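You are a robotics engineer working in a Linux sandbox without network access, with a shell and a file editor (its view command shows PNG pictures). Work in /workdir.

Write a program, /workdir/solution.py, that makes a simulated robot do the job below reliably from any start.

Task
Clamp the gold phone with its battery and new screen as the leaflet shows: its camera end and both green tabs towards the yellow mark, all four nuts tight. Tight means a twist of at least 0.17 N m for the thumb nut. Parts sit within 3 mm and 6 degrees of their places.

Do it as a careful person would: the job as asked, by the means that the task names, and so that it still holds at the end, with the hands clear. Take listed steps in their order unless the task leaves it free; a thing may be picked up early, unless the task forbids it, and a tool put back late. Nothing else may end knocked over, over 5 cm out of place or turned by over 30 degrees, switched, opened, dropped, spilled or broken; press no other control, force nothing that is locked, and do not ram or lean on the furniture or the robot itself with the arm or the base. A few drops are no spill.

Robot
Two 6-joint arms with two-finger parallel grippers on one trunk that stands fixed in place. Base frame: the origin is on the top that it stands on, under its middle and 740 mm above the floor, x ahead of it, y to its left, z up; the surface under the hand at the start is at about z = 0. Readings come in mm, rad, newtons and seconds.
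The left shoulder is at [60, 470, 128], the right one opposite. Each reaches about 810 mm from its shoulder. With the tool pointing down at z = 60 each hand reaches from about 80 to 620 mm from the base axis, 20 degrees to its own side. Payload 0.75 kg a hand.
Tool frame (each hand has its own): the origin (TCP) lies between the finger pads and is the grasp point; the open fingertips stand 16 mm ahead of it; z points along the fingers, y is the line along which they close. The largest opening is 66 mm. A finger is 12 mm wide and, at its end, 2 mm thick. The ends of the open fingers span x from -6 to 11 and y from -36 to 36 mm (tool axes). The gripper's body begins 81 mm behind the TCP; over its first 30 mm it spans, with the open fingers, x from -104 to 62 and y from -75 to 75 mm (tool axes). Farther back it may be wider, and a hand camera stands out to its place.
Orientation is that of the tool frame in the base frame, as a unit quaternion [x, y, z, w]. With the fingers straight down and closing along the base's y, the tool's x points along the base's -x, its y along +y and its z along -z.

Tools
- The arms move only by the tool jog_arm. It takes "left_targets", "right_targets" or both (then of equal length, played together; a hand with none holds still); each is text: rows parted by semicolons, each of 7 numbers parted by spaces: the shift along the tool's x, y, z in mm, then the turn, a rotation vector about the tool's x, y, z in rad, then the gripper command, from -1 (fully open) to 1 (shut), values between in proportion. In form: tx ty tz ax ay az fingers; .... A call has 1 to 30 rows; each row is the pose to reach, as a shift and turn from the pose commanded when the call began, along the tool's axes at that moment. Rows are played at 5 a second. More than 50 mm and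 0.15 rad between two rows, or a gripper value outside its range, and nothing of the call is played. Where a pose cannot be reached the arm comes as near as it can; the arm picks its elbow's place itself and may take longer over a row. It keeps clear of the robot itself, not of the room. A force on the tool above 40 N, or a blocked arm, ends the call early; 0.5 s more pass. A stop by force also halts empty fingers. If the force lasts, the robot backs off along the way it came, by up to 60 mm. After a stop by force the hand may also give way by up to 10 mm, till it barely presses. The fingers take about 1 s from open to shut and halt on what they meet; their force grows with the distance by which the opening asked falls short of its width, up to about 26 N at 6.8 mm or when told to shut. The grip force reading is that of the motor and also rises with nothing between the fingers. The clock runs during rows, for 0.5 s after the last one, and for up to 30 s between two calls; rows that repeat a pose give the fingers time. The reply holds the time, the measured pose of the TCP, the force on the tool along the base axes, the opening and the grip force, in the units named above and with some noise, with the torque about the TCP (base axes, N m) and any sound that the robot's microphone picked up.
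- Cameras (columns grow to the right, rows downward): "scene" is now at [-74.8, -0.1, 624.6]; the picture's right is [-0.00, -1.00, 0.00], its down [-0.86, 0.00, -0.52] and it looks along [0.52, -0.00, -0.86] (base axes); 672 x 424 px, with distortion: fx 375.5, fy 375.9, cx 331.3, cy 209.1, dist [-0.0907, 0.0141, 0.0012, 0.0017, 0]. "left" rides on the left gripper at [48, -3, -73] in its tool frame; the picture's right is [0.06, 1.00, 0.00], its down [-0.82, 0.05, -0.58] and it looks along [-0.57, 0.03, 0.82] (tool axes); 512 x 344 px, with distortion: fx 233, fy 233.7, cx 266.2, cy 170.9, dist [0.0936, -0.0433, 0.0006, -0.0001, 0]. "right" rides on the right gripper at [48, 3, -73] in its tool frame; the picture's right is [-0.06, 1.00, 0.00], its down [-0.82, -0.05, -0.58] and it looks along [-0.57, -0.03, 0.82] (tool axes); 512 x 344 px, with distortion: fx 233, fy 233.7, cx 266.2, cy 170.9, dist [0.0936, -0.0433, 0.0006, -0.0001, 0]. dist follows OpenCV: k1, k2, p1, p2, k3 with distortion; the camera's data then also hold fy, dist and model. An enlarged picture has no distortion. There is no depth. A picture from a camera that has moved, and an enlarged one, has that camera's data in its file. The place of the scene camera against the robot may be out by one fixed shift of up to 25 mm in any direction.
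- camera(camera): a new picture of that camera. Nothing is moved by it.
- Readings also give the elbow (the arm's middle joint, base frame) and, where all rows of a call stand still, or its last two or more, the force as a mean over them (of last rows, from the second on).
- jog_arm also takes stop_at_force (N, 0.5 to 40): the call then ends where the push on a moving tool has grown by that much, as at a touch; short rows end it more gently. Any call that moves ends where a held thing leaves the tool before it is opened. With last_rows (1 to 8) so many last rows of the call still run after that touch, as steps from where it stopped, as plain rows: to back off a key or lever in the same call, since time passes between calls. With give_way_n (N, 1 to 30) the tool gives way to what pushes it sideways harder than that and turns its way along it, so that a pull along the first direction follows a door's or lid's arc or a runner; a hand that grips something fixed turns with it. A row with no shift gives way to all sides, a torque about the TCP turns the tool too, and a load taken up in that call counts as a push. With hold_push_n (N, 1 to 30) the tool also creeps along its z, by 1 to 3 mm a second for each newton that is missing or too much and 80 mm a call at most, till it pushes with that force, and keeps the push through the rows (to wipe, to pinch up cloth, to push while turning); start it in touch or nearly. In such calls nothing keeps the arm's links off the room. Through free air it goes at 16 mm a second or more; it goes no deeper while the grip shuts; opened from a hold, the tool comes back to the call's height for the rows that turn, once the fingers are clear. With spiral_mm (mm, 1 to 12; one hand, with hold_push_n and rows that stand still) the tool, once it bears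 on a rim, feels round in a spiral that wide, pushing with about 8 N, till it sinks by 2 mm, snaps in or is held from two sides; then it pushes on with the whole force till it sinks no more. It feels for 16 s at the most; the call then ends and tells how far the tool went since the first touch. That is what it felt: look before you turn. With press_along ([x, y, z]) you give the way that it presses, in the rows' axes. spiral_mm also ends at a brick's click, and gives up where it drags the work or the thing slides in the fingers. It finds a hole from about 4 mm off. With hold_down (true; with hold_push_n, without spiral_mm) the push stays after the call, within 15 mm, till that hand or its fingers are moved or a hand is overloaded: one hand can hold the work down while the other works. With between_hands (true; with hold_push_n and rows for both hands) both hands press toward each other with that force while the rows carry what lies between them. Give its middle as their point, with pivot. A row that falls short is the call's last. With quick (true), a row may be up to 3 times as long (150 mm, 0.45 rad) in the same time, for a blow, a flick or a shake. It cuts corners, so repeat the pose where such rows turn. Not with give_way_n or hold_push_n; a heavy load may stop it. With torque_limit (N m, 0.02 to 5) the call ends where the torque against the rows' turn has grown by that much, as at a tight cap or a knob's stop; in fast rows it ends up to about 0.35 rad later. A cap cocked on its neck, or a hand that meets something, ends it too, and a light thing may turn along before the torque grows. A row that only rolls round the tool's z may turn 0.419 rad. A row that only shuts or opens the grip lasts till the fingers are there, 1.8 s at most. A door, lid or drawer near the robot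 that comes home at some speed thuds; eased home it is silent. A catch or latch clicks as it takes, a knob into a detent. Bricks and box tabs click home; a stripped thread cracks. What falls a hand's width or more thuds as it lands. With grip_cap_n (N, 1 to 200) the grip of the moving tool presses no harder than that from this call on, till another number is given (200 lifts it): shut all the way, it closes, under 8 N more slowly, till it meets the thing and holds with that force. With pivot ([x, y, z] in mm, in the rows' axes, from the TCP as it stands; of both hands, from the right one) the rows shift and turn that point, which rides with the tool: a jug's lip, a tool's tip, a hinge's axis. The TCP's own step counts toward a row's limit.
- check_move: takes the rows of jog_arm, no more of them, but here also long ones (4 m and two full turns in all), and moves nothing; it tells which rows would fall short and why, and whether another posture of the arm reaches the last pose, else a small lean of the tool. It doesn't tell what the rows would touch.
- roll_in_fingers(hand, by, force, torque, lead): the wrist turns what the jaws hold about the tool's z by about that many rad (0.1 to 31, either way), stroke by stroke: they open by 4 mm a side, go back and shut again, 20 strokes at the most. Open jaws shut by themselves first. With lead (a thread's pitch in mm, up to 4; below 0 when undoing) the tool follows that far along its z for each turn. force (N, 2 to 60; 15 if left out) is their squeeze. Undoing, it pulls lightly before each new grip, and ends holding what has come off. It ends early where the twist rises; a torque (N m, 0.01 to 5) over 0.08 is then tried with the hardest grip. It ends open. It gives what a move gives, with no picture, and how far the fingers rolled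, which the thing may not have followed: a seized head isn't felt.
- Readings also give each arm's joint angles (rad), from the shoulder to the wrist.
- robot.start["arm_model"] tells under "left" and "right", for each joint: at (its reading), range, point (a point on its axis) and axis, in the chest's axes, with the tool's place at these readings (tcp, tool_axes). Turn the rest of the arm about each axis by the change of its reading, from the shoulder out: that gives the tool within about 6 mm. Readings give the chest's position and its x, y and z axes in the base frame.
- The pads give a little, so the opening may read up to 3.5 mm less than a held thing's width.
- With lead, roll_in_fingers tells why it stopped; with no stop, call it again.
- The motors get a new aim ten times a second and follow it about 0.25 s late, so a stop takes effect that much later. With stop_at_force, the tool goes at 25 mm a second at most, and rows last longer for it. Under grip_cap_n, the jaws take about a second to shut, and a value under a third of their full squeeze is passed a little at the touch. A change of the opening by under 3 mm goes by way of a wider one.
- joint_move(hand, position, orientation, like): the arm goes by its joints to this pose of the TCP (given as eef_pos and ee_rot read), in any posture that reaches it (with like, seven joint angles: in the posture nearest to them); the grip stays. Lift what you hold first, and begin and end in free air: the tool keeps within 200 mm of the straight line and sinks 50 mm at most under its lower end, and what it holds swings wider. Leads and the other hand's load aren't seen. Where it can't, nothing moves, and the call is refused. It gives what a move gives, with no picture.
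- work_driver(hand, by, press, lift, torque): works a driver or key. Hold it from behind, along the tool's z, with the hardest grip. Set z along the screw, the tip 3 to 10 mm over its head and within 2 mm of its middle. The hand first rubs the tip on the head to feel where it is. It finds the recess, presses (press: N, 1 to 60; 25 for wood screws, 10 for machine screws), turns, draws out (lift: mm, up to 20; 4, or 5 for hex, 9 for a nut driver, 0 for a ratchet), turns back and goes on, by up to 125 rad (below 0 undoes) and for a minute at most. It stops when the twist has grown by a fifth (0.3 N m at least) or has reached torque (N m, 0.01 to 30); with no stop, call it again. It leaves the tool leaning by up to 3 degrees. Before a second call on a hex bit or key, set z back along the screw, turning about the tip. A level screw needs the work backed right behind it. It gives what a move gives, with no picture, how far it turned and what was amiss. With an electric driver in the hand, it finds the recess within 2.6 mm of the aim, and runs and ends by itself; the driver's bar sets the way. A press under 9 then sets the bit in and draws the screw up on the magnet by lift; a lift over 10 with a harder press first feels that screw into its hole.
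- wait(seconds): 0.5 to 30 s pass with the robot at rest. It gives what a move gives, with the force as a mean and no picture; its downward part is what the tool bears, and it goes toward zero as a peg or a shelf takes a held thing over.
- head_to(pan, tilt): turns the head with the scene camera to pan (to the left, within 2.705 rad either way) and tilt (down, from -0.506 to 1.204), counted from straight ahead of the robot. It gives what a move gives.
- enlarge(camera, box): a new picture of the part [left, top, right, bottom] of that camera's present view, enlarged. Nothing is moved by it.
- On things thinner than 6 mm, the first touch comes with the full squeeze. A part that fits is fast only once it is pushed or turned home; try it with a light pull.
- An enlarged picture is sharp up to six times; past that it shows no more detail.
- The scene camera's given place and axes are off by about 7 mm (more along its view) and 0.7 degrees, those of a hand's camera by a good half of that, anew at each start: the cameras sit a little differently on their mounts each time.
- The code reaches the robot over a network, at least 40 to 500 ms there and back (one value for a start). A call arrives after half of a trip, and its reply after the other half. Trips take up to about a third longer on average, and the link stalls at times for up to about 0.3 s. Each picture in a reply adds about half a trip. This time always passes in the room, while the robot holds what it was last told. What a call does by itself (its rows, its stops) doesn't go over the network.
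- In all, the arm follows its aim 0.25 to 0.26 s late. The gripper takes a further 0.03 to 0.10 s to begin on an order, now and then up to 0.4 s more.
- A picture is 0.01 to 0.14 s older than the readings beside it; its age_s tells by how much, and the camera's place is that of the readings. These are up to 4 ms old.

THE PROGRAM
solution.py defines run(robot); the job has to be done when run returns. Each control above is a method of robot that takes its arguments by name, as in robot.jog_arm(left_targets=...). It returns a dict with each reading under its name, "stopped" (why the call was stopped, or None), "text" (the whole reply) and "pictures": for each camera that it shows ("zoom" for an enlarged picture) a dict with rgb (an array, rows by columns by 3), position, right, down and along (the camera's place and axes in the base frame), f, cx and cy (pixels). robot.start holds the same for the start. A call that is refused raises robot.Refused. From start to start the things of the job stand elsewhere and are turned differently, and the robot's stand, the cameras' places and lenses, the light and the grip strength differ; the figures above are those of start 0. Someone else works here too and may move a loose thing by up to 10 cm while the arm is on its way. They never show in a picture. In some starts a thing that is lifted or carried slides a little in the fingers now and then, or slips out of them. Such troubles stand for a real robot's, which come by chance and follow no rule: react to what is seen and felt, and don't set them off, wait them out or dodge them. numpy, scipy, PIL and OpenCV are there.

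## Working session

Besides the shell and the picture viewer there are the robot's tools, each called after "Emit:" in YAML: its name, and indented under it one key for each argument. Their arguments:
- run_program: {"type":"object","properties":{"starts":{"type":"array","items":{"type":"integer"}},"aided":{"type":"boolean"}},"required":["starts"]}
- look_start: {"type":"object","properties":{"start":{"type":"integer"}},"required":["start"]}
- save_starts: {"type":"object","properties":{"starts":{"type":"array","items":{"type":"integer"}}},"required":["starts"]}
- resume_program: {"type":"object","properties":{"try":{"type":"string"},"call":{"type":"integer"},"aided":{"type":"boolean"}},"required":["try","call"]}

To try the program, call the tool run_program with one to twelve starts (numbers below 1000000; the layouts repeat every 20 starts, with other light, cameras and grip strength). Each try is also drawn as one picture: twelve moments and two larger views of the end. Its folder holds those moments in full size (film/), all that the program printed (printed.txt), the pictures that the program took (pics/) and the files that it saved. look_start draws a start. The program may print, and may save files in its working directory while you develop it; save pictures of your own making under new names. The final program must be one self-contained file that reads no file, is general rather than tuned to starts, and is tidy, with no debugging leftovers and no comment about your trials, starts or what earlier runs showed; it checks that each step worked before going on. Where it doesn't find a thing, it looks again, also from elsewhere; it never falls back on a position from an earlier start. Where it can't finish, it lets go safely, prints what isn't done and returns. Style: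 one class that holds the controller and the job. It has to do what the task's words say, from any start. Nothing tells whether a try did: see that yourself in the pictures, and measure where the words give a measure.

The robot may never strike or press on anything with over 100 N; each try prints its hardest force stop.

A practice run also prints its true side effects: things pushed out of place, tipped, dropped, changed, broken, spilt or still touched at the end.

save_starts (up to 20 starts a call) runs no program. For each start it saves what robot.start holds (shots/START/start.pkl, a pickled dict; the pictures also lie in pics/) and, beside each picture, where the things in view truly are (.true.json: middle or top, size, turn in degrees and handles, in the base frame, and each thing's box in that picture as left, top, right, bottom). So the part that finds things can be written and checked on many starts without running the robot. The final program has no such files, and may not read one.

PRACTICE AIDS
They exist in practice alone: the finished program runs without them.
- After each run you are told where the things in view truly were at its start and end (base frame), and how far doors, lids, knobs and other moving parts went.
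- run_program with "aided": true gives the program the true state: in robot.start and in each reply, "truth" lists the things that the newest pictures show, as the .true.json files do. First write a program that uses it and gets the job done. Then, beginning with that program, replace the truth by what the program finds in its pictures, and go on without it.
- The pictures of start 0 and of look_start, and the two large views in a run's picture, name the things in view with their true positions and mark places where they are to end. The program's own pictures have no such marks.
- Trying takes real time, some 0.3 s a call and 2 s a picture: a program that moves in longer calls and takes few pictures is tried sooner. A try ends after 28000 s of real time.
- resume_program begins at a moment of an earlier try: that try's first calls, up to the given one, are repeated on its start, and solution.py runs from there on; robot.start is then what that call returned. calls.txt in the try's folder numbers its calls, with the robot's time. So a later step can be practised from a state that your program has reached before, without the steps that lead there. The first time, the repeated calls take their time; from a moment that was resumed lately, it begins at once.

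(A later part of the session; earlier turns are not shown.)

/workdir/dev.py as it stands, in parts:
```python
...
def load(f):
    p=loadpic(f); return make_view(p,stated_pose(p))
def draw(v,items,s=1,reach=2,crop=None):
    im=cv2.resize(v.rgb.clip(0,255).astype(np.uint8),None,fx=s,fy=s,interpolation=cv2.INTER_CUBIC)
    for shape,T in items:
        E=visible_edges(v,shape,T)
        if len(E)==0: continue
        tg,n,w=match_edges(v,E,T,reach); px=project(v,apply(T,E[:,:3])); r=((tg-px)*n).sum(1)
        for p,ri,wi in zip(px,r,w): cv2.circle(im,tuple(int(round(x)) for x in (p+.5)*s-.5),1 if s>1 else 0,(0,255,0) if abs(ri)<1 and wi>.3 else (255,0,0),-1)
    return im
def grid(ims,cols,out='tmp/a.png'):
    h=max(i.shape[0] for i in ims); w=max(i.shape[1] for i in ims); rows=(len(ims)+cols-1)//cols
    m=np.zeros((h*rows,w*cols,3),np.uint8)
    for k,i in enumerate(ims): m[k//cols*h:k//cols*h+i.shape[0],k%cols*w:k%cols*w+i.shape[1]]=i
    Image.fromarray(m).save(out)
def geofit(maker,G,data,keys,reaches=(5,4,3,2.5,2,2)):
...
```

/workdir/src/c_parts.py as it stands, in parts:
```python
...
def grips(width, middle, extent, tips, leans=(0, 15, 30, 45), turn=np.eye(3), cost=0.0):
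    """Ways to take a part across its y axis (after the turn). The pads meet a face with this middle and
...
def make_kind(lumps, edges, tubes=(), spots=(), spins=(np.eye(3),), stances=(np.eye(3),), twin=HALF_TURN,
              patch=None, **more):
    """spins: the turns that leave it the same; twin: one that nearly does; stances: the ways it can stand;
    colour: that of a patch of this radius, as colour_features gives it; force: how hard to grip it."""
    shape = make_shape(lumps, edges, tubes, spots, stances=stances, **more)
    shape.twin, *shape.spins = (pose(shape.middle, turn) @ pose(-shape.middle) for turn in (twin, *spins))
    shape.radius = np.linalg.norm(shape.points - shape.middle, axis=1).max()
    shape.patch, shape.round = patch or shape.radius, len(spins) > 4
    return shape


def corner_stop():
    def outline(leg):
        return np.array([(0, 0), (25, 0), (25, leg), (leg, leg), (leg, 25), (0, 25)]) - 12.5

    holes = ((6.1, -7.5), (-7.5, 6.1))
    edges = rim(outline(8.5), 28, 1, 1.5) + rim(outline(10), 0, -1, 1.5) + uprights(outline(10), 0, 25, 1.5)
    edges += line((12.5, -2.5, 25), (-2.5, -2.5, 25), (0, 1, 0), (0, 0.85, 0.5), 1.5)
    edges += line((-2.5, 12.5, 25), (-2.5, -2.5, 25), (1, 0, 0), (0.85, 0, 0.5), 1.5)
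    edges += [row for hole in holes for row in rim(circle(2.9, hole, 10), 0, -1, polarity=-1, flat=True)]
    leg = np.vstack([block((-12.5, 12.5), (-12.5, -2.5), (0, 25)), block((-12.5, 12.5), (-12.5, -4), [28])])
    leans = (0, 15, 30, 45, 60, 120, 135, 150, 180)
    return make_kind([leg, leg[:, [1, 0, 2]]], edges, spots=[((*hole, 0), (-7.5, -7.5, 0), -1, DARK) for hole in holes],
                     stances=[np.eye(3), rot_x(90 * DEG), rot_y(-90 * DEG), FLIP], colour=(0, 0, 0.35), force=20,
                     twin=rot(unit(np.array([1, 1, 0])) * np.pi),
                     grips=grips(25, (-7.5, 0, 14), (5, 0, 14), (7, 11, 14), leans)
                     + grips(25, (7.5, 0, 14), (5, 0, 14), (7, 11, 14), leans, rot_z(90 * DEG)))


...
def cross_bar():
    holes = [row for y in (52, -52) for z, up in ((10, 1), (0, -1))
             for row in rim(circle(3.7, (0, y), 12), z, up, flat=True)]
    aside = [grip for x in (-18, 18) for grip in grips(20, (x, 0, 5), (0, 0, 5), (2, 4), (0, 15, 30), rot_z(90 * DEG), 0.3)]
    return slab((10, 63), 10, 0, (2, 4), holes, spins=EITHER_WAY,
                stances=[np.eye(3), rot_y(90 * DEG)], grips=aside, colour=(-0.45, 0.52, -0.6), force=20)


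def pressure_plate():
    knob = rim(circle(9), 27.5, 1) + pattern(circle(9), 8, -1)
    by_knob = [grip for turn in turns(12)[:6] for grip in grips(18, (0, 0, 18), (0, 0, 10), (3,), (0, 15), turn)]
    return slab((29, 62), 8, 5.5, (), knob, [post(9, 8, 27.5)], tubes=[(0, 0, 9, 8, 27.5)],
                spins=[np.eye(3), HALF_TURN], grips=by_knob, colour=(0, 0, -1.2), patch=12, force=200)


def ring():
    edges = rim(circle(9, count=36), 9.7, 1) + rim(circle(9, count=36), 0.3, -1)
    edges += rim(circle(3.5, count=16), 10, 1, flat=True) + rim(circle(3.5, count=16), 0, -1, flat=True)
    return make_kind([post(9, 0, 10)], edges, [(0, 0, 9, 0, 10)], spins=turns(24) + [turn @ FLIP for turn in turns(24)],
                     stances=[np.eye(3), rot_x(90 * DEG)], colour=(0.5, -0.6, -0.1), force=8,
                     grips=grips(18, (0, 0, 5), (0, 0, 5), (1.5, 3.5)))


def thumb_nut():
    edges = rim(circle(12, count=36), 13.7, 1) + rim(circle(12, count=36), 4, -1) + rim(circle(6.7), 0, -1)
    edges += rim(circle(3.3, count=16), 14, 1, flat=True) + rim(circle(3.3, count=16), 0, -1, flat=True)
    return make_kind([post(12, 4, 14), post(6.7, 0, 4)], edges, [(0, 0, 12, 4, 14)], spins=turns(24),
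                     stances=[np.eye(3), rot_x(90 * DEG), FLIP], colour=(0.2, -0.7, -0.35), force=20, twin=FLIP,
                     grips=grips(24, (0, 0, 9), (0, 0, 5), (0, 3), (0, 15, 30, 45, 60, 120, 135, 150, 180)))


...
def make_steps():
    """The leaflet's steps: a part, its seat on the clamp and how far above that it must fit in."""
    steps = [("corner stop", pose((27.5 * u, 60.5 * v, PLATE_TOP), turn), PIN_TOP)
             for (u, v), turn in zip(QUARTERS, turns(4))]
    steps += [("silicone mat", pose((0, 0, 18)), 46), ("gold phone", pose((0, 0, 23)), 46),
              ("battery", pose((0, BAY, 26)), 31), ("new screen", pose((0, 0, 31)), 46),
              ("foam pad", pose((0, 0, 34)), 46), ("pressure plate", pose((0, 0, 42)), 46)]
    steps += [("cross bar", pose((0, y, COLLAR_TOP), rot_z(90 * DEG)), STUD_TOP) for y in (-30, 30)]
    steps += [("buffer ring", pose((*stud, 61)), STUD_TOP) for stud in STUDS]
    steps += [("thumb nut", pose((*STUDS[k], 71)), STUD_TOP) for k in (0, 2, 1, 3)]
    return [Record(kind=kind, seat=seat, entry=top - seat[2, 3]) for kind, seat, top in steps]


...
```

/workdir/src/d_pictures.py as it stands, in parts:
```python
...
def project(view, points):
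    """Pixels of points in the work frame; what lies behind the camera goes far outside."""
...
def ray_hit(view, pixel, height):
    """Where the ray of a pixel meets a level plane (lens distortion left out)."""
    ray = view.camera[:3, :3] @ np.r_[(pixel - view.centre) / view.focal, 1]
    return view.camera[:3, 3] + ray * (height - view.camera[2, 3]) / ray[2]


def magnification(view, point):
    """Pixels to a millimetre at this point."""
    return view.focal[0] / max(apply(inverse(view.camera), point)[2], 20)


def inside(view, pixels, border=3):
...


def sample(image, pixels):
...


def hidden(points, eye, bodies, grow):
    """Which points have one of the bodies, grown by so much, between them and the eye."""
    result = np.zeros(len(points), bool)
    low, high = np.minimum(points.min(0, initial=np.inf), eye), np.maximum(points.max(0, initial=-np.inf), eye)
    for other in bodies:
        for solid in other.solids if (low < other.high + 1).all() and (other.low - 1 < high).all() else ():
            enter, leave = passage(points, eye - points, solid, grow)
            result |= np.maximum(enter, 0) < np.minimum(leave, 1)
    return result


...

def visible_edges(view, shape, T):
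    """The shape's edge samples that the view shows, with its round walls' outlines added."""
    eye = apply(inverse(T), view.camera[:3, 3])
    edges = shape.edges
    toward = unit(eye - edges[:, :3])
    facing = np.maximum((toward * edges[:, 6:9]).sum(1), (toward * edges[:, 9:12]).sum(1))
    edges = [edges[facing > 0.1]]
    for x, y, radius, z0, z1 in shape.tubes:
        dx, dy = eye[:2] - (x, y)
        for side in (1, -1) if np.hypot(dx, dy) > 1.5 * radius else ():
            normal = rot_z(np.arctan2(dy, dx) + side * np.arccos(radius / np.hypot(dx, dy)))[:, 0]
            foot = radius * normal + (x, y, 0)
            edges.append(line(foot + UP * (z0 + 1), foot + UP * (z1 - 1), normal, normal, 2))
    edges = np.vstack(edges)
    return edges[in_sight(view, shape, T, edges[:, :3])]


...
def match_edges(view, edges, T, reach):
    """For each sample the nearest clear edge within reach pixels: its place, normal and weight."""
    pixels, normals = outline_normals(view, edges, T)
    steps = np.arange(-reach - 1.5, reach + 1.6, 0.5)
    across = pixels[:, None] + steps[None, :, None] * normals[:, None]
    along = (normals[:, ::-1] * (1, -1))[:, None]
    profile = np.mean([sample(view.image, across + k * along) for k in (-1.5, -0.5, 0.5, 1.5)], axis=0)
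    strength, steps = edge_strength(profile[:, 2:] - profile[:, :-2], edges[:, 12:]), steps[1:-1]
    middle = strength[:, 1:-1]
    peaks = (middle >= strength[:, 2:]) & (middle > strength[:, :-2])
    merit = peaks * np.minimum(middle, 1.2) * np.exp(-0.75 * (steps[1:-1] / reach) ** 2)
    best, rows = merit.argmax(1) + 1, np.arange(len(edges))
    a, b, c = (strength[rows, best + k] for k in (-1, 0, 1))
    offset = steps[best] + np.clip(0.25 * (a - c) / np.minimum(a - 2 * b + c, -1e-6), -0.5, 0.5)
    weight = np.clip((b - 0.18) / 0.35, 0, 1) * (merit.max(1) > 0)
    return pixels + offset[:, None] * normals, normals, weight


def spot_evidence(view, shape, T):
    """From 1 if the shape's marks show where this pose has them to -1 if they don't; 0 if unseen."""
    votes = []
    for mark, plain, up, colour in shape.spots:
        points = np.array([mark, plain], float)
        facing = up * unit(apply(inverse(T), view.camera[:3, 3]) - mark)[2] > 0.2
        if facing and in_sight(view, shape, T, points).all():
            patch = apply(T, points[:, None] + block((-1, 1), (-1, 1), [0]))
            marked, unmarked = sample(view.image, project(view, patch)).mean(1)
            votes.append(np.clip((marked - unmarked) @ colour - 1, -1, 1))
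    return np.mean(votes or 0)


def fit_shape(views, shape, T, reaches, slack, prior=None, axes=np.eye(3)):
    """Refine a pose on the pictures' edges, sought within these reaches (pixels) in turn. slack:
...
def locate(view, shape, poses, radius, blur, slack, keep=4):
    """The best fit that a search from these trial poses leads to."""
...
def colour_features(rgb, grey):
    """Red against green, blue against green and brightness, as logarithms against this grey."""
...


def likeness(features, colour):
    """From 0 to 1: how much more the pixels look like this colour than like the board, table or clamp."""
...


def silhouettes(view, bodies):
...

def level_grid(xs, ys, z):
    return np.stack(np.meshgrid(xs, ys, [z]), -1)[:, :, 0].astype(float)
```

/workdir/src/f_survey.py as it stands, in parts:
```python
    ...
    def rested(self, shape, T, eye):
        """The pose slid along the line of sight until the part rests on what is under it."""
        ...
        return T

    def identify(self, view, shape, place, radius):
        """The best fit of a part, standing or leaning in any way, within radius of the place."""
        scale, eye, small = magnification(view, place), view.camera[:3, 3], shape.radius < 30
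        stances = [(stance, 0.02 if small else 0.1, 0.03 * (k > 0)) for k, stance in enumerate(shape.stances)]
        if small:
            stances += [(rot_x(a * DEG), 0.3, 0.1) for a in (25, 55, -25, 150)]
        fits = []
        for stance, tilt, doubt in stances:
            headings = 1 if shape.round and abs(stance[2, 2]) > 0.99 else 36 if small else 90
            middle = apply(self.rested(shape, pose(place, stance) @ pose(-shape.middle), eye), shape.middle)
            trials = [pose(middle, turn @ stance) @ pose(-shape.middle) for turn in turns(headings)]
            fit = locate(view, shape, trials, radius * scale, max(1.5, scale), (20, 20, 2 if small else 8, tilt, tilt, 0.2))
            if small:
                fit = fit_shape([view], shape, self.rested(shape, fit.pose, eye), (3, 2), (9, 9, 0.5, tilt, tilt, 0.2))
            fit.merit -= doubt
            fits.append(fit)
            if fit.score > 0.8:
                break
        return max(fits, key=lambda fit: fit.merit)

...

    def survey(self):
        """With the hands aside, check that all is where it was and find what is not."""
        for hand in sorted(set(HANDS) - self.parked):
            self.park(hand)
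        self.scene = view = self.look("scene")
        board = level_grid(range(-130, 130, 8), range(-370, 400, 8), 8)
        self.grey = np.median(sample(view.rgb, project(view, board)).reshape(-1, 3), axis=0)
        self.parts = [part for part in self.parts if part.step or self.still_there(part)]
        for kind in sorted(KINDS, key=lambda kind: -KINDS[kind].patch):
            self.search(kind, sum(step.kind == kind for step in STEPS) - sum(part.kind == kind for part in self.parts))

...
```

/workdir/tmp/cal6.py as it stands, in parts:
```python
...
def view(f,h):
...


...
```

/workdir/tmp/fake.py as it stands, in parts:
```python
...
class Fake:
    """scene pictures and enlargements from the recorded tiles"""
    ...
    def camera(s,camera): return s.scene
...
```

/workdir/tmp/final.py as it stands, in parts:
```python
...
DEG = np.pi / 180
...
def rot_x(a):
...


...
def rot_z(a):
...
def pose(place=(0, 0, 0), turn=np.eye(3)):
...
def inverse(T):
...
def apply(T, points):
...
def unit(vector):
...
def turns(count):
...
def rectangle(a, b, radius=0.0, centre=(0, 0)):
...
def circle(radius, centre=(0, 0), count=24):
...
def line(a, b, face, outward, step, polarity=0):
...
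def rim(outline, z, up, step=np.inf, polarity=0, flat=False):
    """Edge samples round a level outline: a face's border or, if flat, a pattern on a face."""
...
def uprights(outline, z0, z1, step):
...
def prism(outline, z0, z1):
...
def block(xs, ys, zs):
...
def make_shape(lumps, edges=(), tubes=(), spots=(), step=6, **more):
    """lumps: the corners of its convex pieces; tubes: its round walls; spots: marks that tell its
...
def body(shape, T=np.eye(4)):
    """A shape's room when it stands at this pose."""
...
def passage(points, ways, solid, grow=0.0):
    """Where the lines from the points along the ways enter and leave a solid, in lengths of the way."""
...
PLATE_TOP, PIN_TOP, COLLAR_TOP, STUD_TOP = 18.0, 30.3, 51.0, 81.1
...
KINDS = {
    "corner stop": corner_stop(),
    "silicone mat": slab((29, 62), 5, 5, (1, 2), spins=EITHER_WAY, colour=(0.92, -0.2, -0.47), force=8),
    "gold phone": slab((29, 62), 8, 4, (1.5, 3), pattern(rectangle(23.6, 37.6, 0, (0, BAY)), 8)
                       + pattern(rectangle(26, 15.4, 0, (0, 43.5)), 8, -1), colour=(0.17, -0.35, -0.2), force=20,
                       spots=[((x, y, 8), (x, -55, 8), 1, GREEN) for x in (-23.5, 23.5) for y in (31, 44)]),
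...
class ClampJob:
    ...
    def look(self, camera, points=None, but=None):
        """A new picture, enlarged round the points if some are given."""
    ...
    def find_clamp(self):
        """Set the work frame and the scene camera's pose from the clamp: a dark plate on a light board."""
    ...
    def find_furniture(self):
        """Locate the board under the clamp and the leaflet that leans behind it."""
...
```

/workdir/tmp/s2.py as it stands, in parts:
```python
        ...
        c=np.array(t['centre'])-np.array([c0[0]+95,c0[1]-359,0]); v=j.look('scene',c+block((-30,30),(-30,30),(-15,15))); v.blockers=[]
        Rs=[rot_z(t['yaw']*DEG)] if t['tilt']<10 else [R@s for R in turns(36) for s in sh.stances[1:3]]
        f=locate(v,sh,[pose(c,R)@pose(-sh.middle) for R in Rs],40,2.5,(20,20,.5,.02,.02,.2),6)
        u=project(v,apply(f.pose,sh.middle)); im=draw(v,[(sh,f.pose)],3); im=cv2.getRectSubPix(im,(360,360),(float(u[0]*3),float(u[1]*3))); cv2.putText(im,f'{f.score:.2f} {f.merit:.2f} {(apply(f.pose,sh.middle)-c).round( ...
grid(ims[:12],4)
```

View /workdir/tmp/a.png

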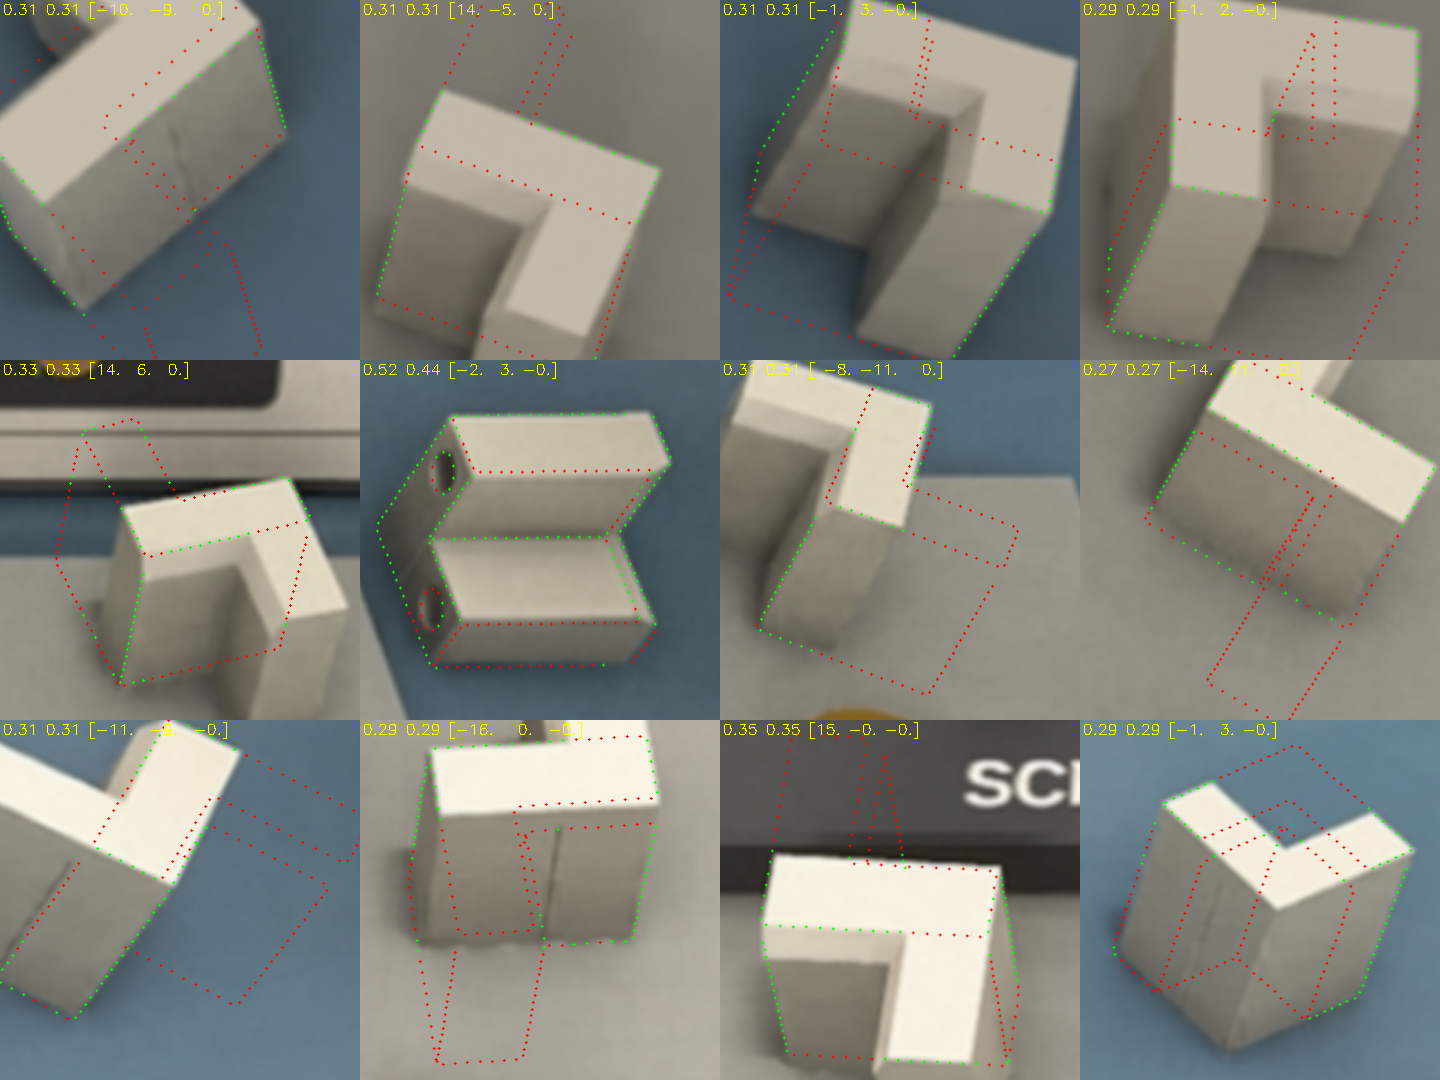

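```bash
cd /workdir; sed -i "s/Rs=\[rot_z(t\['yaw'\]\*DEG)\]/Rs=[rot_z(t['yaw']*DEG+np.pi)]/; s/,(360,360),(float(u\[0\]\*3),float(u\[1\]\*3)))/,(340,340),(float(u[0]*2.4),float(u[1]*2.4)))/; s/draw(v,\[(sh,f.pose)\],3)/draw(v,[(sh,f.pose)],2.4)/; s/grid(ims\[:12\],4)/grid(ims[:8],4)/" tmp/s2.py; python3 tmp/s2.py
```

```text
(no output)
```

View /workdir/tmp/a.png

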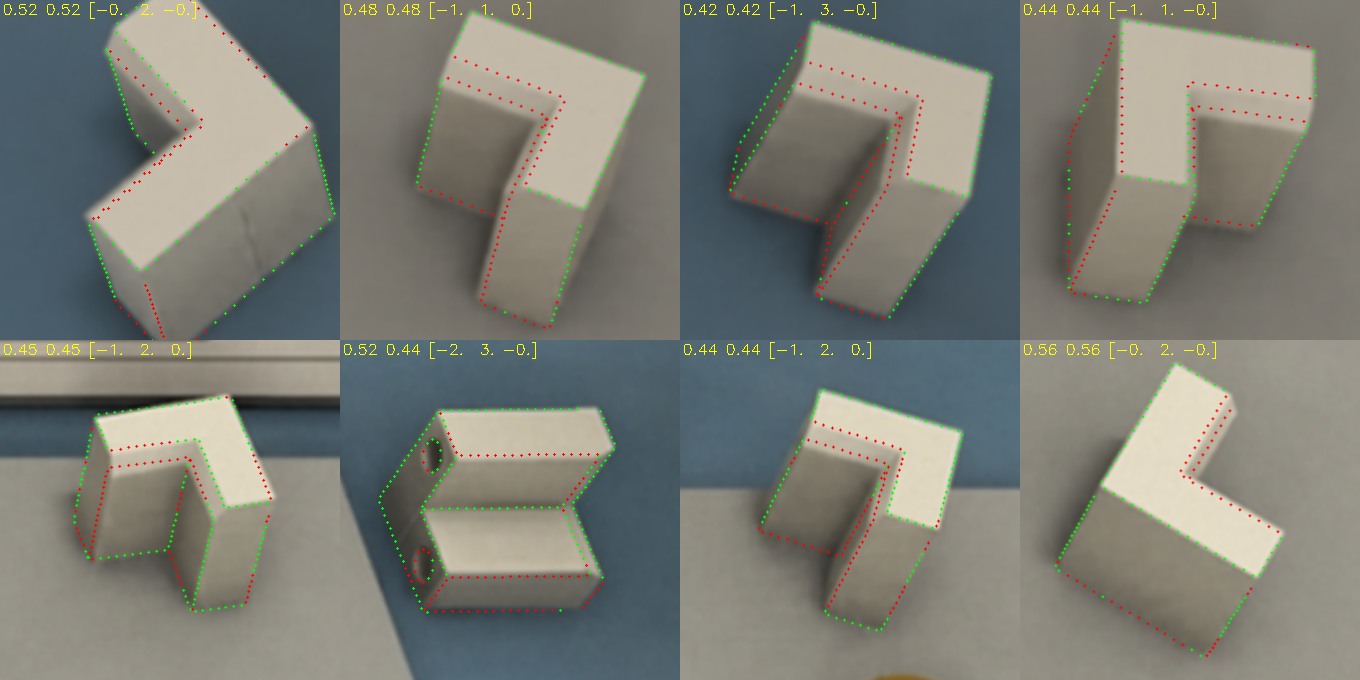

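```bash
cd /workdir; sed -i 's/weight = np.clip((b - 0.18) \/ 0.35, 0, 1)/weight = np.clip((b - 0.12) \/ 0.25, 0, 1)/' src/d_pictures.py; python3 - <<'EOF'
s=open('/workdir/src/d_pictures.py').read()
s=s.replace('''            patch = apply(T, points[:, None] + block((-1, 1), (-1, 1), [0]))
            marked, unmarked = sample(view.image, project(view, patch)).mean(1)
            votes.append(np.clip((marked - unmarked) @ colour - 1, -1, 1))''','''            patch = apply(T, points[:, None] + block((-1.2, 0, 1.2), (-1.2, 0, 1.2), [0]))
            marked, unmarked = (sample(view.image, project(view, patch)) @ colour).max(1)
            votes.append(np.clip(marked - unmarked - 1, -1, 1))''')
open('/workdir/src/d_pictures.py','w').write(s)
EOF
cat > tmp/s3.py <<'EOF'
exec(open('tmp/fake.py').read())
def stop(a=12.5,t=10.6,c=1.8,cz=24.7,H=28,hr=2.9,h1=6.1,h2=-7.5):
    L=lambda t:np.array([(-a,-a),(a,-a),(a,t-a),(t-a,t-a),(t-a,a),(-a,a)])
    E=rim(L(t-c),H,1,1.5)+rim(L(t),0,-1,1.5)+uprights(L(t),0,cz,1.5)
    E+=line((a,t-a,cz),(t-a,t-a,cz),(0,1,0),(0,.85,.5),1.5)+line((t-a,a,cz),(t-a,t-a,cz),(1,0,0),(.85,0,.5),1.5)
    for h in((h1,h2),(h2,h1)): E+=rim(circle(hr,h,10),0,-1,9,-1,True)
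    leg=np.vstack([prism(rectangle(a,t/2,0,(0,t/2-a)),0,cz),prism(rectangle(a,(t-c)/2,0,(0,(t-c)/2-a)),0,H)])
    return make_shape([leg,leg[:,[1,0,2]]],E)
data=[]; sh=stop(); sl=(20,20,1,.01,.01,.2)
for k in (0,3,7,8,5):
    F=Fake(f'runs/009_start{k}'); j=ClampJob(F); j.find_clamp(); j.find_furniture()
    ts=[t for t in F.truth if t['name']=='corner stop']; c0=[t for t in F.truth if 'mat' in t['name']][0]['centre']
    for t in ts:
        c=np.array(t['centre'])-np.array([c0[0]+95,c0[1]-359,0]); v=j.look('scene',c+block((-30,30),(-30,30),(-15,15))); v.blockers=[]
        Rs=[rot_z(t['yaw']*DEG+np.pi)] if t['tilt']<10 else [R@s for R in turns(36) for s in KINDS['corner stop'].stances[1:3]]
        f=locate(v,sh,[pose(c,R)@pose(-sh.middle) for R in Rs],20,2.5,sl,6); data.append([v,f.pose,sl])
P='runs/008_start3/pics/'; yaw=turns(36); ly=[R@s for R in yaw for s in KINDS['corner stop'].stances[1:3]]
for fn,px,z,rs in [(P+'053_zoom.png',(240,225),22,yaw),(P+'049_zoom.png',(240,205),13,ly)]:
    v=load(fn); c=ray_hit(v,np.array(px,float),z); s2=(10,10,10,.2,.2,.2); f=locate(v,sh,[pose(c,R)@pose(-sh.middle) for R in rs],24,4,s2,8); data.append([v,f.pose,s2])
G=geofit(stop,dict(a=12.5,t=10.6,c=1.8,cz=24.7,H=28,hr=2.9,h1=6.1,h2=-7.5),data,['a','t','c','cz','hr','h1','h2'],(4,3,2.5,2,2))
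print([round(float(fit_shape([d[0]],stop(**G),d[1],(2,2),d[2]).score),2) for d in data])
grid([draw(d[0],[(stop(**G),d[1])],2)[100:620,250:750] for d in data[-2:]],2)
EOF
python3 tmp/s3.py
```

```text
{'a': 12.45, 't': 10.97, 'c': 1.89, 'cz': 24.3, 'hr': 2.54, 'h1': 7.35, 'h2': -6.45}
[0.77, 0.88, 0.83, 0.78, 0.8, 0.8, 0.85, 0.84, 0.9, 0.84, 0.74, 0.85, 0.86, 0.72, 0.8, 0.71, 0.86, 0.79, 0.74, 0.73, 0.72, 0.8]
```

View /workdir/tmp/a.png

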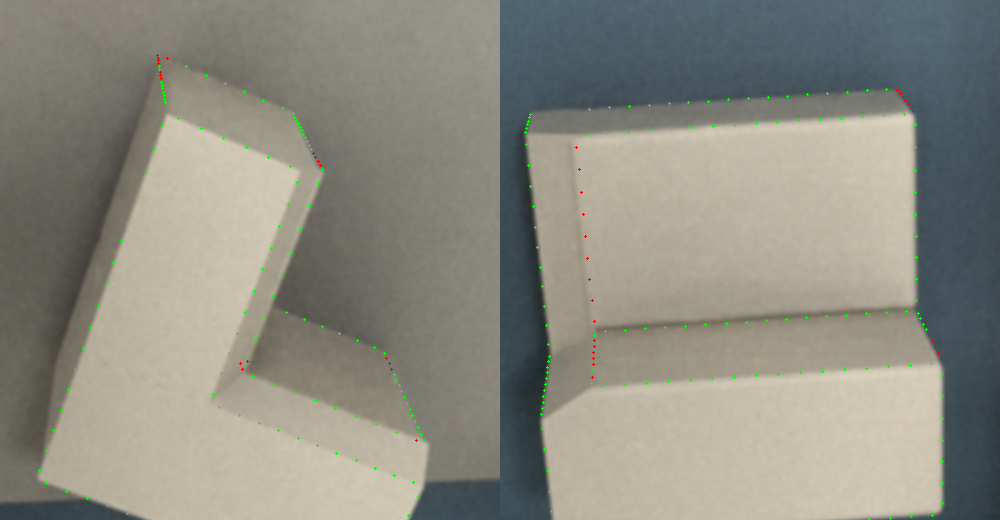

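```bash
cd /workdir; python3 - <<'EOF'
s=open('src/c_parts.py').read()
s=s.replace("holes = ((6.1, -7.5), (-7.5, 6.1))","holes = ((6.8, -6.8), (-6.8, 6.8))").replace("rim(outline(8.5), 28, 1, 1.5) + rim(outline(10), 0, -1, 1.5) + uprights(outline(10), 0, 25, 1.5)","rim(outline(9.05), 28, 1, 1.5) + rim(outline(11), 0, -1, 1.5) + uprights(outline(11), 0, 24.2, 1.5)")
s=s.replace("line((12.5, -2.5, 25), (-2.5, -2.5, 25)","line((12.5, -1.5, 24.2), (-1.5, -1.5, 24.2)").replace("line((-2.5, 12.5, 25), (-2.5, -2.5, 25)","line((-1.5, 12.5, 24.2), (-1.5, -1.5, 24.2)").replace("circle(2.9, hole, 10)","circle(2.7, hole, 10)")
s=s.replace("(-12.5, -2.5), (0, 25)), block((-12.5, 12.5), (-12.5, -4), [28])","(-12.5, -1.5), (0, 24.2)), block((-12.5, 12.5), (-12.5, -3.5), [28])").replace("(-7.5, -7.5, 0)","(-7, -7, 0)").replace("(-7.5, 0, 14), (5, 0, 14)","(-7, 0, 14), (5.5, 0, 14)").replace("(7.5, 0, 14), (5, 0, 14)","(-7, 0, 14), (5.5, 0, 14)",1) if 0 else s.replace("(-12.5, -2.5), (0, 25)), block((-12.5, 12.5), (-12.5, -4), [28])","(-12.5, -1.5), (0, 24.2)), block((-12.5, 12.5), (-12.5, -3.5), [28])").replace("(-7.5, -7.5, 0)","(-7, -7, 0)").replace("grips(25, (-7.5, 0, 14), (5, 0, 14)","grips(25, (-7, 0, 14), (5.5, 0, 14)").replace("grips(25, (7.5, 0, 14), (5, 0, 14), (7, 11, 14), leans, rot_z(90 * DEG))","grips(25, (-7, 0, 14), (5.5, 0, 14), (7, 11, 14), leans, rot_z(90 * DEG))")
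s=s.replace("pose((27.5 * u, 60.5 * v, PLATE_TOP), turn)","pose((28.2 * u, 61.2 * v, PLATE_TOP), turn)")
s=s.replace("colour=(0.5, -0.6, -0.1)","colour=(0.47, -0.7, -0.25)").replace("colour=(0.2, -0.7, -0.35)","colour=(0.21, -0.8, -0.45)").replace("colour=(-0.45, 0.52, -0.6)","colour=(-0.46, 0.52, -0.65)").replace("patch=12,","patch=(10, 10),")
s=s.replace("shape.patch, shape.round = patch or shape.radius, len(spins) > 4","shape.patch, shape.round = np.array(patch or np.ptp(shape.points, axis=0)[:2] / 2), len(spins) > 4").replace("that of a patch of this radius,","that of a patch of this half size,")
open('src/c_parts.py','w').write(s)

s=open('src/d_pictures.py').read()
a=s.index("    low, high = np.minimum(points.min(0, initial"); b=s.index("def visible_edges(")
s=s[:a]+'''    middle = points.sum(0) / max(len(points), 1)
    way, spread = unit(eye - middle), np.linalg.norm(points - middle, axis=1).max(initial=0)
    for other in bodies:
        offset = (other.low + other.high) / 2 - middle
        apart = np.linalg.norm(offset - way * max(offset @ way, 0)) - np.linalg.norm(other.high - other.low) / 2
        for solid in other.solids if apart < spread + 1 else ():
            enter, leave = passage(points, eye - points, solid, grow)
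            result |= np.maximum(enter, 0) < np.minimum(leave, 1)
    return result


def in_sight(view, shape, T, points):
    """Which of these points of a shape the view shows."""
    eye, placed = view.camera[:3, 3], apply(T, points)
    own = Record(solids=shape.solids, low=shape.points.min(0), high=shape.points.max(0))
    return (inside(view, project(view, placed)) & ~hidden(points, apply(inverse(T), eye), [own], -0.5)
            & ~hidden(placed, eye, view.blockers, 0.7))


'''+s[b:]
s=s.replace('''def level_grid(''','''def best_patch(seen, half, cell):
    """The cell and heading at which a rectangle of this half size takes in most of a map, and its border least."""
    span = np.arange(-(max(half) + 24) // cell, (max(half) + 24) // cell + 1) * cell
    options = []
    for heading in np.arange(0, np.pi, 10 * DEG) if max(half) > 30 else [0]:
        outside = (abs(level_grid(span, span, 0) @ rot_z(heading))[..., :2] - half).max(-1)
        response = cv2.filter2D(seen, -1, np.float32((outside < 2) - 0.3 * ((outside > 4) & (outside < 13))))
        options.append((response.max(), np.unravel_index(response.argmax(), seen.shape), heading))
    return max(options)[1:]


def level_grid(''')
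open('src/d_pictures.py','w').write(s)

s=open('src/f_survey.py').read()
a=s.index("    def identify("); b=s.index("    def survey(")
s=s[:a]+'''    def identify(self, view, shape, place, headings):
        """The best fit of a part that stands or leans, in any of its ways, at about this place."""
        scale, eye, small = magnification(view, place), view.camera[:3, 3], shape.radius < 30
        stances = [(stance, 0.02 if small else 0.1, 0.03 * (k > 0)) for k, stance in enumerate(shape.stances)]
        stances += [(rot_x(a * DEG), 0.3, 0.1) for a in (25, 55, -25, 150) if small]
        fits = []
        for stance, tilt, doubt in stances:
            middle = apply(self.rested(shape, pose(place, stance) @ pose(-shape.middle), eye), shape.middle)
            trials = [pose(middle, rot_z(heading) @ stance) @ pose(-shape.middle)
                      for heading in ([0] if shape.round and abs(stance[2, 2]) > 0.99 else headings)]
            fit = locate(view, shape, trials, (11 if small else 16) * scale, max(2, scale),
                         (20, 20, 2 if small else 8, tilt, tilt, 0.2))
            if small:
                fit = fit_shape([view], shape, self.rested(shape, fit.pose, eye), (3, 2), (9, 9, 0.5, tilt, tilt, 0.2))
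            fit.merit -= doubt
            fits.append(fit)
            if fit.merit > 0.7:
                break
        return max(fits, key=lambda fit: fit.merit)

    def coloured(self, view, shape, T):
        """How much of the part's patch of colour shows within its outline in the picture."""
        mask = silhouettes(view, [body(shape, T)]) > 0
        share = likeness(colour_features(view.rgb[mask], self.grey), shape.colour).sum() / max(mask.sum(), 1)
        return share * np.prod(np.ptp(shape.points, axis=0)[:2] / 2 / shape.patch) ** 0.6

    def search(self, kind, wanted):
        """Look closely at the patches of a part's colour that nothing known explains, till enough are found."""
        shape, view = KINDS[kind], self.scene
        places = level_grid(np.arange(0, 760, 3) + self.origin[0, 3], np.arange(-590, 590, 3) + self.origin[1, 3], 15)
        pixels, alike = project(view, places), likeness(colour_features(view.rgb, self.grey), shape.colour)
        untried, misses = inside(view, pixels), 0
        while wanted > 0 and misses < 8:
            known = silhouettes(view, self.furniture + [body(part.shape, part.pose) for part in self.parts])
            seen = sample(alike * (1 - cv2.dilate(known, np.ones((3, 3)))), pixels) * untried
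            cell, heading = best_patch(seen, shape.patch, 3)
            place, reach = places[cell], shape.radius + 14
            headings = np.arange(0, 360, 10 if shape.radius < 30 else 4) * DEG
            if max(shape.patch) > 30:
                headings = headings[abs(np.sin(headings - heading)) < 0.3]
            close = self.look("scene", place + block((-reach, reach), (-reach, reach), (-15, 15)))
            fit = self.identify(close, shape, place, headings)
            if fit.merit > 0.52 and self.coloured(close, shape, fit.pose) > 0.12:
                self.parts.append(Record(kind=kind, shape=shape, pose=fit.pose, step=None))
                wanted -= 1
            else:
                untried &= np.linalg.norm(places - place, axis=-1) > min(shape.patch) + 6
                misses += 1

'''+s[b:]
s=s.replace("key=lambda kind: -KINDS[kind].patch","key=lambda kind: -KINDS[kind].patch.prod()")
open('src/f_survey.py','w').write(s)
EOF
(python3 tmp/s1.py 0 1 2 3 4 > tmp/o1.txt; cp tmp/a.png tmp/b.png) & sleep 3; python3 tmp/s1.py 5 6 7 8 9 > tmp/o2.txt; wait; cat tmp/o1.txt tmp/o2.txt
```

```text
0 19 zooms 30 16 sim:0.88/0.93 gop:0.00/0.88X gop:0.00/0.77X gop:0.00/0.87X gop:0.00/0.80X gop:0.00/0.50X gop:0.00/0.66X gop:0.00/0.30X gop:0.00/0.67X nes:1.05/0.28 fop:0.83/0.92 bab:0.00/0.41X bab:0.01/0.35X bab:1.09/0.50 crb:0.93/0.79t8 crb:0.76/0.81t5 cos:0.76/0.43 cos:0.88/0.43 cos:0.82/0.33 cos:0.76/0.49 thn:0.70/0.73 thn:0.69/0.73 thn:0.64/0.72 thn:0.83/0.63 prp:0.40/0.72X prp:0.64/1.90 bur:0.79/0.64 bur:0.79/0.65 bur:0.84/0.71 bur:0.82/0.70
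1 18 zooms 36 26 sim:0.88/0.93 gop:0.00/0.92X gop:0.00/0.83X gop:0.07/0.76X gop:0.00/0.83X gop:0.00/0.77X gop:0.05/0.68Xt7 gop:0.31/0.24X gop:0.28/0.25X nes:1.07/0.28 fop:0.85/0.92 bab:0.08/0.36X bab:1.13/0.50 crb:0.79/0.83 crb:0.95/0.78 cos:0.85/0.41 cos:0.76/0.29 cos:0.83/0.38 cos:0.39/0.28Xt27 cos:0.67/0.32 thn:0.84/0.74 thn:0.83/0.67 thn:0.88/0.57 thn:0.19/0.31Xt90 thn:0.51/0.44Xt89 thn:0.13/0.34Xt46 thn:0.11/0.29Xt46 thn:0.21/0.31Xt180 thn:0.23/0.34Xt63 thn:0.21/0.35Xt90 thn:0.21/0.40Xt90 prp:0.82/0.48t6 bur:0.80/0.63 bur:0.79/0.61 bur:0.81/0.59 bur:0.84/0.67
2 20 zooms 23 9 sim:0.90/0.93 gop:0.96/0.31 nes:1.07/0.27 fop:0.87/0.91 bab:0.11/0.32X bab:0.12/0.40X bab:0.18/0.33X bab:1.08/0.50 crb:0.91/0.75 crb:0.94/0.84 cos:0.83/0.32 cos:0.77/0.50 cos:0.84/0.27 cos:0.74/0.32 thn:0.80/0.74 thn:0.82/0.71 thn:0.85/0.74 thn:0.79/0.67 prp:0.90/0.45t5 bur:0.81/0.61 bur:0.55/0.63t90 bur:0.84/0.56 bur:0.83/0.52
3 19 zooms 31 26 sim:0.93/0.94 gop:0.96/0.31 nes:1.09/0.28 fop:0.94/0.92 bab:0.08/0.41X bab:0.18/0.39X bab:1.12/0.51 crb:0.95/0.85 crb:0.93/0.85 cos:0.89/0.32 cos:0.91/0.43 cos:0.88/0.32 cos:0.40/0.27Xt89 cos:0.25/0.20Xt180 cos:0.18/0.14X cos:0.27/0.15Xt180 cos:0.03/0.20Xt27 cos:0.02/0.27X cos:0.02/0.17X cos:0.10/0.22Xt58 thn:0.79/0.73 thn:0.92/0.70 thn:0.76/0.58 thn:0.36/0.41Xt90 thn:0.54/0.43t89 prp:0.90/0.46t6 bur:0.81/0.69t35 bur:0.83/0.69 bur:0.33/0.30Xt90 bur:0.86/0.65 bur:0.89/0.67
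4 19 zooms 30 15 sim:0.87/0.92 gop:0.00/0.78X gop:0.00/0.87X gop:0.00/0.80X gop:0.00/0.81X gop:0.00/0.53X gop:0.00/0.30X gop:0.00/0.87X gop:0.00/0.87X nes:1.07/0.26 fop:0.84/0.89 bab:0.29/0.42Xt5 bab:1.13/0.52 crb:0.94/0.84 crb:0.73/0.39 cos:0.86/0.30 cos:0.72/0.37 cos:0.70/0.26 cos:0.80/0.32 thn:0.84/0.70 thn:0.77/0.60 thn:0.22/0.38Xt90 thn:0.86/0.52 thn:0.54/0.40t90 prp:0.27/0.60X prp:0.64/2.08 bur:0.80/0.59 bur:0.84/0.65 bur:0.72/0.52 bur:0.87/0.68
silicone mat [ 0.9  -0.18 -0.51]; new screen [-0.01  0.02  0.4 ]; foam pad [-0.59 -0.41 -0.36]; battery [-0.29  0.57 -0.5 ]; cross bar [-0.47  0.53 -0.69]; corner stop [ 0.01 -0.01  0.35]; thumb nut [ 0.22 -0.91 -0.48]; pressure plate [-0.01  0.03 -1.26]; buffer ring [ 0.46 -0.8  -0.37]; gold phone [ 0.14 -0.33 -0.19]; 5 19 zooms 29 14 sim:0.89/0.93 gop:0.00/0.88X gop:0.05/0.76X gop:0.00/0.80X gop:0.00/0.86X gop:0.00/0.49X gop:0.00/0.29X gop:0.05/0.64X gop:0.00/0.88X nes:1.09/0.27 fop:0.78/0.92 bab:0.18/0.36X bab:1.12/0.52 crb:0.94/0.74 crb:0.92/0.83 cos:0.73/0.38 cos:0.77/0.47 cos:0.85/0.45 cos:0.75/0.51 thn:0.75/0.73 thn:0.69/0.72 thn:0.81/0.77 thn:0.81/0.67 prp:0.45/0.59X prp:0.64/1.93 bur:0.81/0.63 bur:0.81/0.61 bur:0.86/0.69 bur:0.82/0.66
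6 19 zooms 30 12 sim:0.88/0.92 gop:0.00/0.88X gop:0.00/0.79X gop:0.00/0.81X gop:0.05/0.70X gop:0.07/0.49X gop:0.07/0.62X gop:0.00/0.88X gop:0.00/0.88X nes:1.09/0.26 fop:0.88/0.90 bab:0.17/0.41X bab:0.08/0.44X bab:0.21/0.39X bab:1.11/0.52 crb:0.95/0.82 crb:0.92/0.85 cos:0.78/0.46 cos:0.80/0.37 cos:0.83/0.30 cos:0.85/0.28 thn:0.75/0.61 thn:0.84/0.61 thn:0.86/0.57 thn:0.75/0.54 prp:0.89/0.48t8 bur:0.83/0.67 bur:0.81/0.61 bur:0.84/0.62 bur:0.82/0.57
7 18 zooms 36 15 sim:0.88/0.93 gop:0.00/0.92X gop:0.02/0.79X gop:0.00/0.91X gop:0.00/0.81X gop:0.00/0.50X gop:0.00/0.32X gop:0.02/0.61X gop:0.00/0.87X nes:0.00/0.30X nes:0.00/0.27X nes:0.04/0.25X nes:0.00/0.26X nes:0.00/0.21X nes:0.00/0.24X nes:0.18/0.19X nes:0.00/0.22X fop:0.84/0.91 bab:0.16/0.42X bab:1.14/0.51 crb:0.95/0.84 crb:0.95/0.67 cos:0.85/0.37 cos:0.77/0.42 cos:0.88/0.30 cos:0.38/0.29Xt27 cos:0.80/0.21 thn:0.75/0.74 thn:0.77/0.74 thn:0.78/0.74 thn:0.82/0.71 prp:0.80/0.55t11 bur:0.77/0.56 bur:0.81/0.52 bur:0.82/0.66 bur:0.74/0.51
8 20 zooms 25 10 sim:0.91/0.94 gop:0.86/0.31 nes:1.08/0.27 fop:0.89/0.92 bab:0.11/0.44X bab:0.00/0.39X bab:0.14/0.34X bab:0.00/0.32X bab:1.11/0.51 crb:0.88/0.84 crb:0.92/0.87 cos:0.79/0.38 cos:0.86/0.45 cos:0.70/0.47 cos:0.70/0.31 thn:0.76/0.75 thn:0.71/0.71 thn:0.71/0.57 thn:0.84/0.65 prp:0.62/0.71 bur:0.83/0.63 bur:0.85/0.65 bur:0.81/0.74t40 bur:0.33/0.29Xt90 bur:0.82/0.68
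9 18 zooms 44 27 sim:0.87/0.93 gop:0.00/0.90X gop:0.00/0.87X gop:0.00/0.80X gop:0.00/0.81X gop:0.00/0.55X gop:0.03/0.66X gop:0.13/0.65X gop:0.04/0.65X nes:0.00/0.27X nes:0.00/0.24X nes:0.00/0.21X nes:0.00/0.23X nes:0.05/0.19X nes:0.00/0.19X nes:0.00/0.22X nes:0.00/0.22X fop:0.86/0.92 bab:0.03/0.38X bab:0.03/0.39X bab:1.11/0.50 crb:0.94/0.85 crb:0.78/0.84 cos:0.90/0.30 cos:0.73/0.45 cos:0.82/0.48 cos:0.31/0.40Xt149 cos:0.32/0.38Xt90 cos:0.40/0.29Xt27 cos:0.39/0.30Xt180 cos:0.76/0.34 thn:0.64/0.74 thn:0.76/0.75 thn:0.76/0.62 thn:0.80/0.68 prp:0.50/0.64Xt5 prp:0.48/3.31X prp:0.38/3.16X prp:0.33/2.39X prp:0.53/3.27 bur:0.83/0.70 bur:0.77/0.68t32 bur:0.81/0.62 bur:0.87/0.71
silicone mat [ 0.91 -0.18 -0.5 ]; new screen [-0.    0.02  0.39]; foam pad [-0.59 -0.4  -0.36]; battery [-0.3   0.58 -0.51]; cross bar [-0.48  0.52 -0.71]; corner stop [0.   0.   0.38]; thumb nut [ 0.23 -0.9  -0.53]; pressure plate [-0.01  0.03 -1.24]; buffer ring [ 0.47 -0.78 -0.36]; gold phone [ 0.15 -0.32 -0.2 ]; 
```

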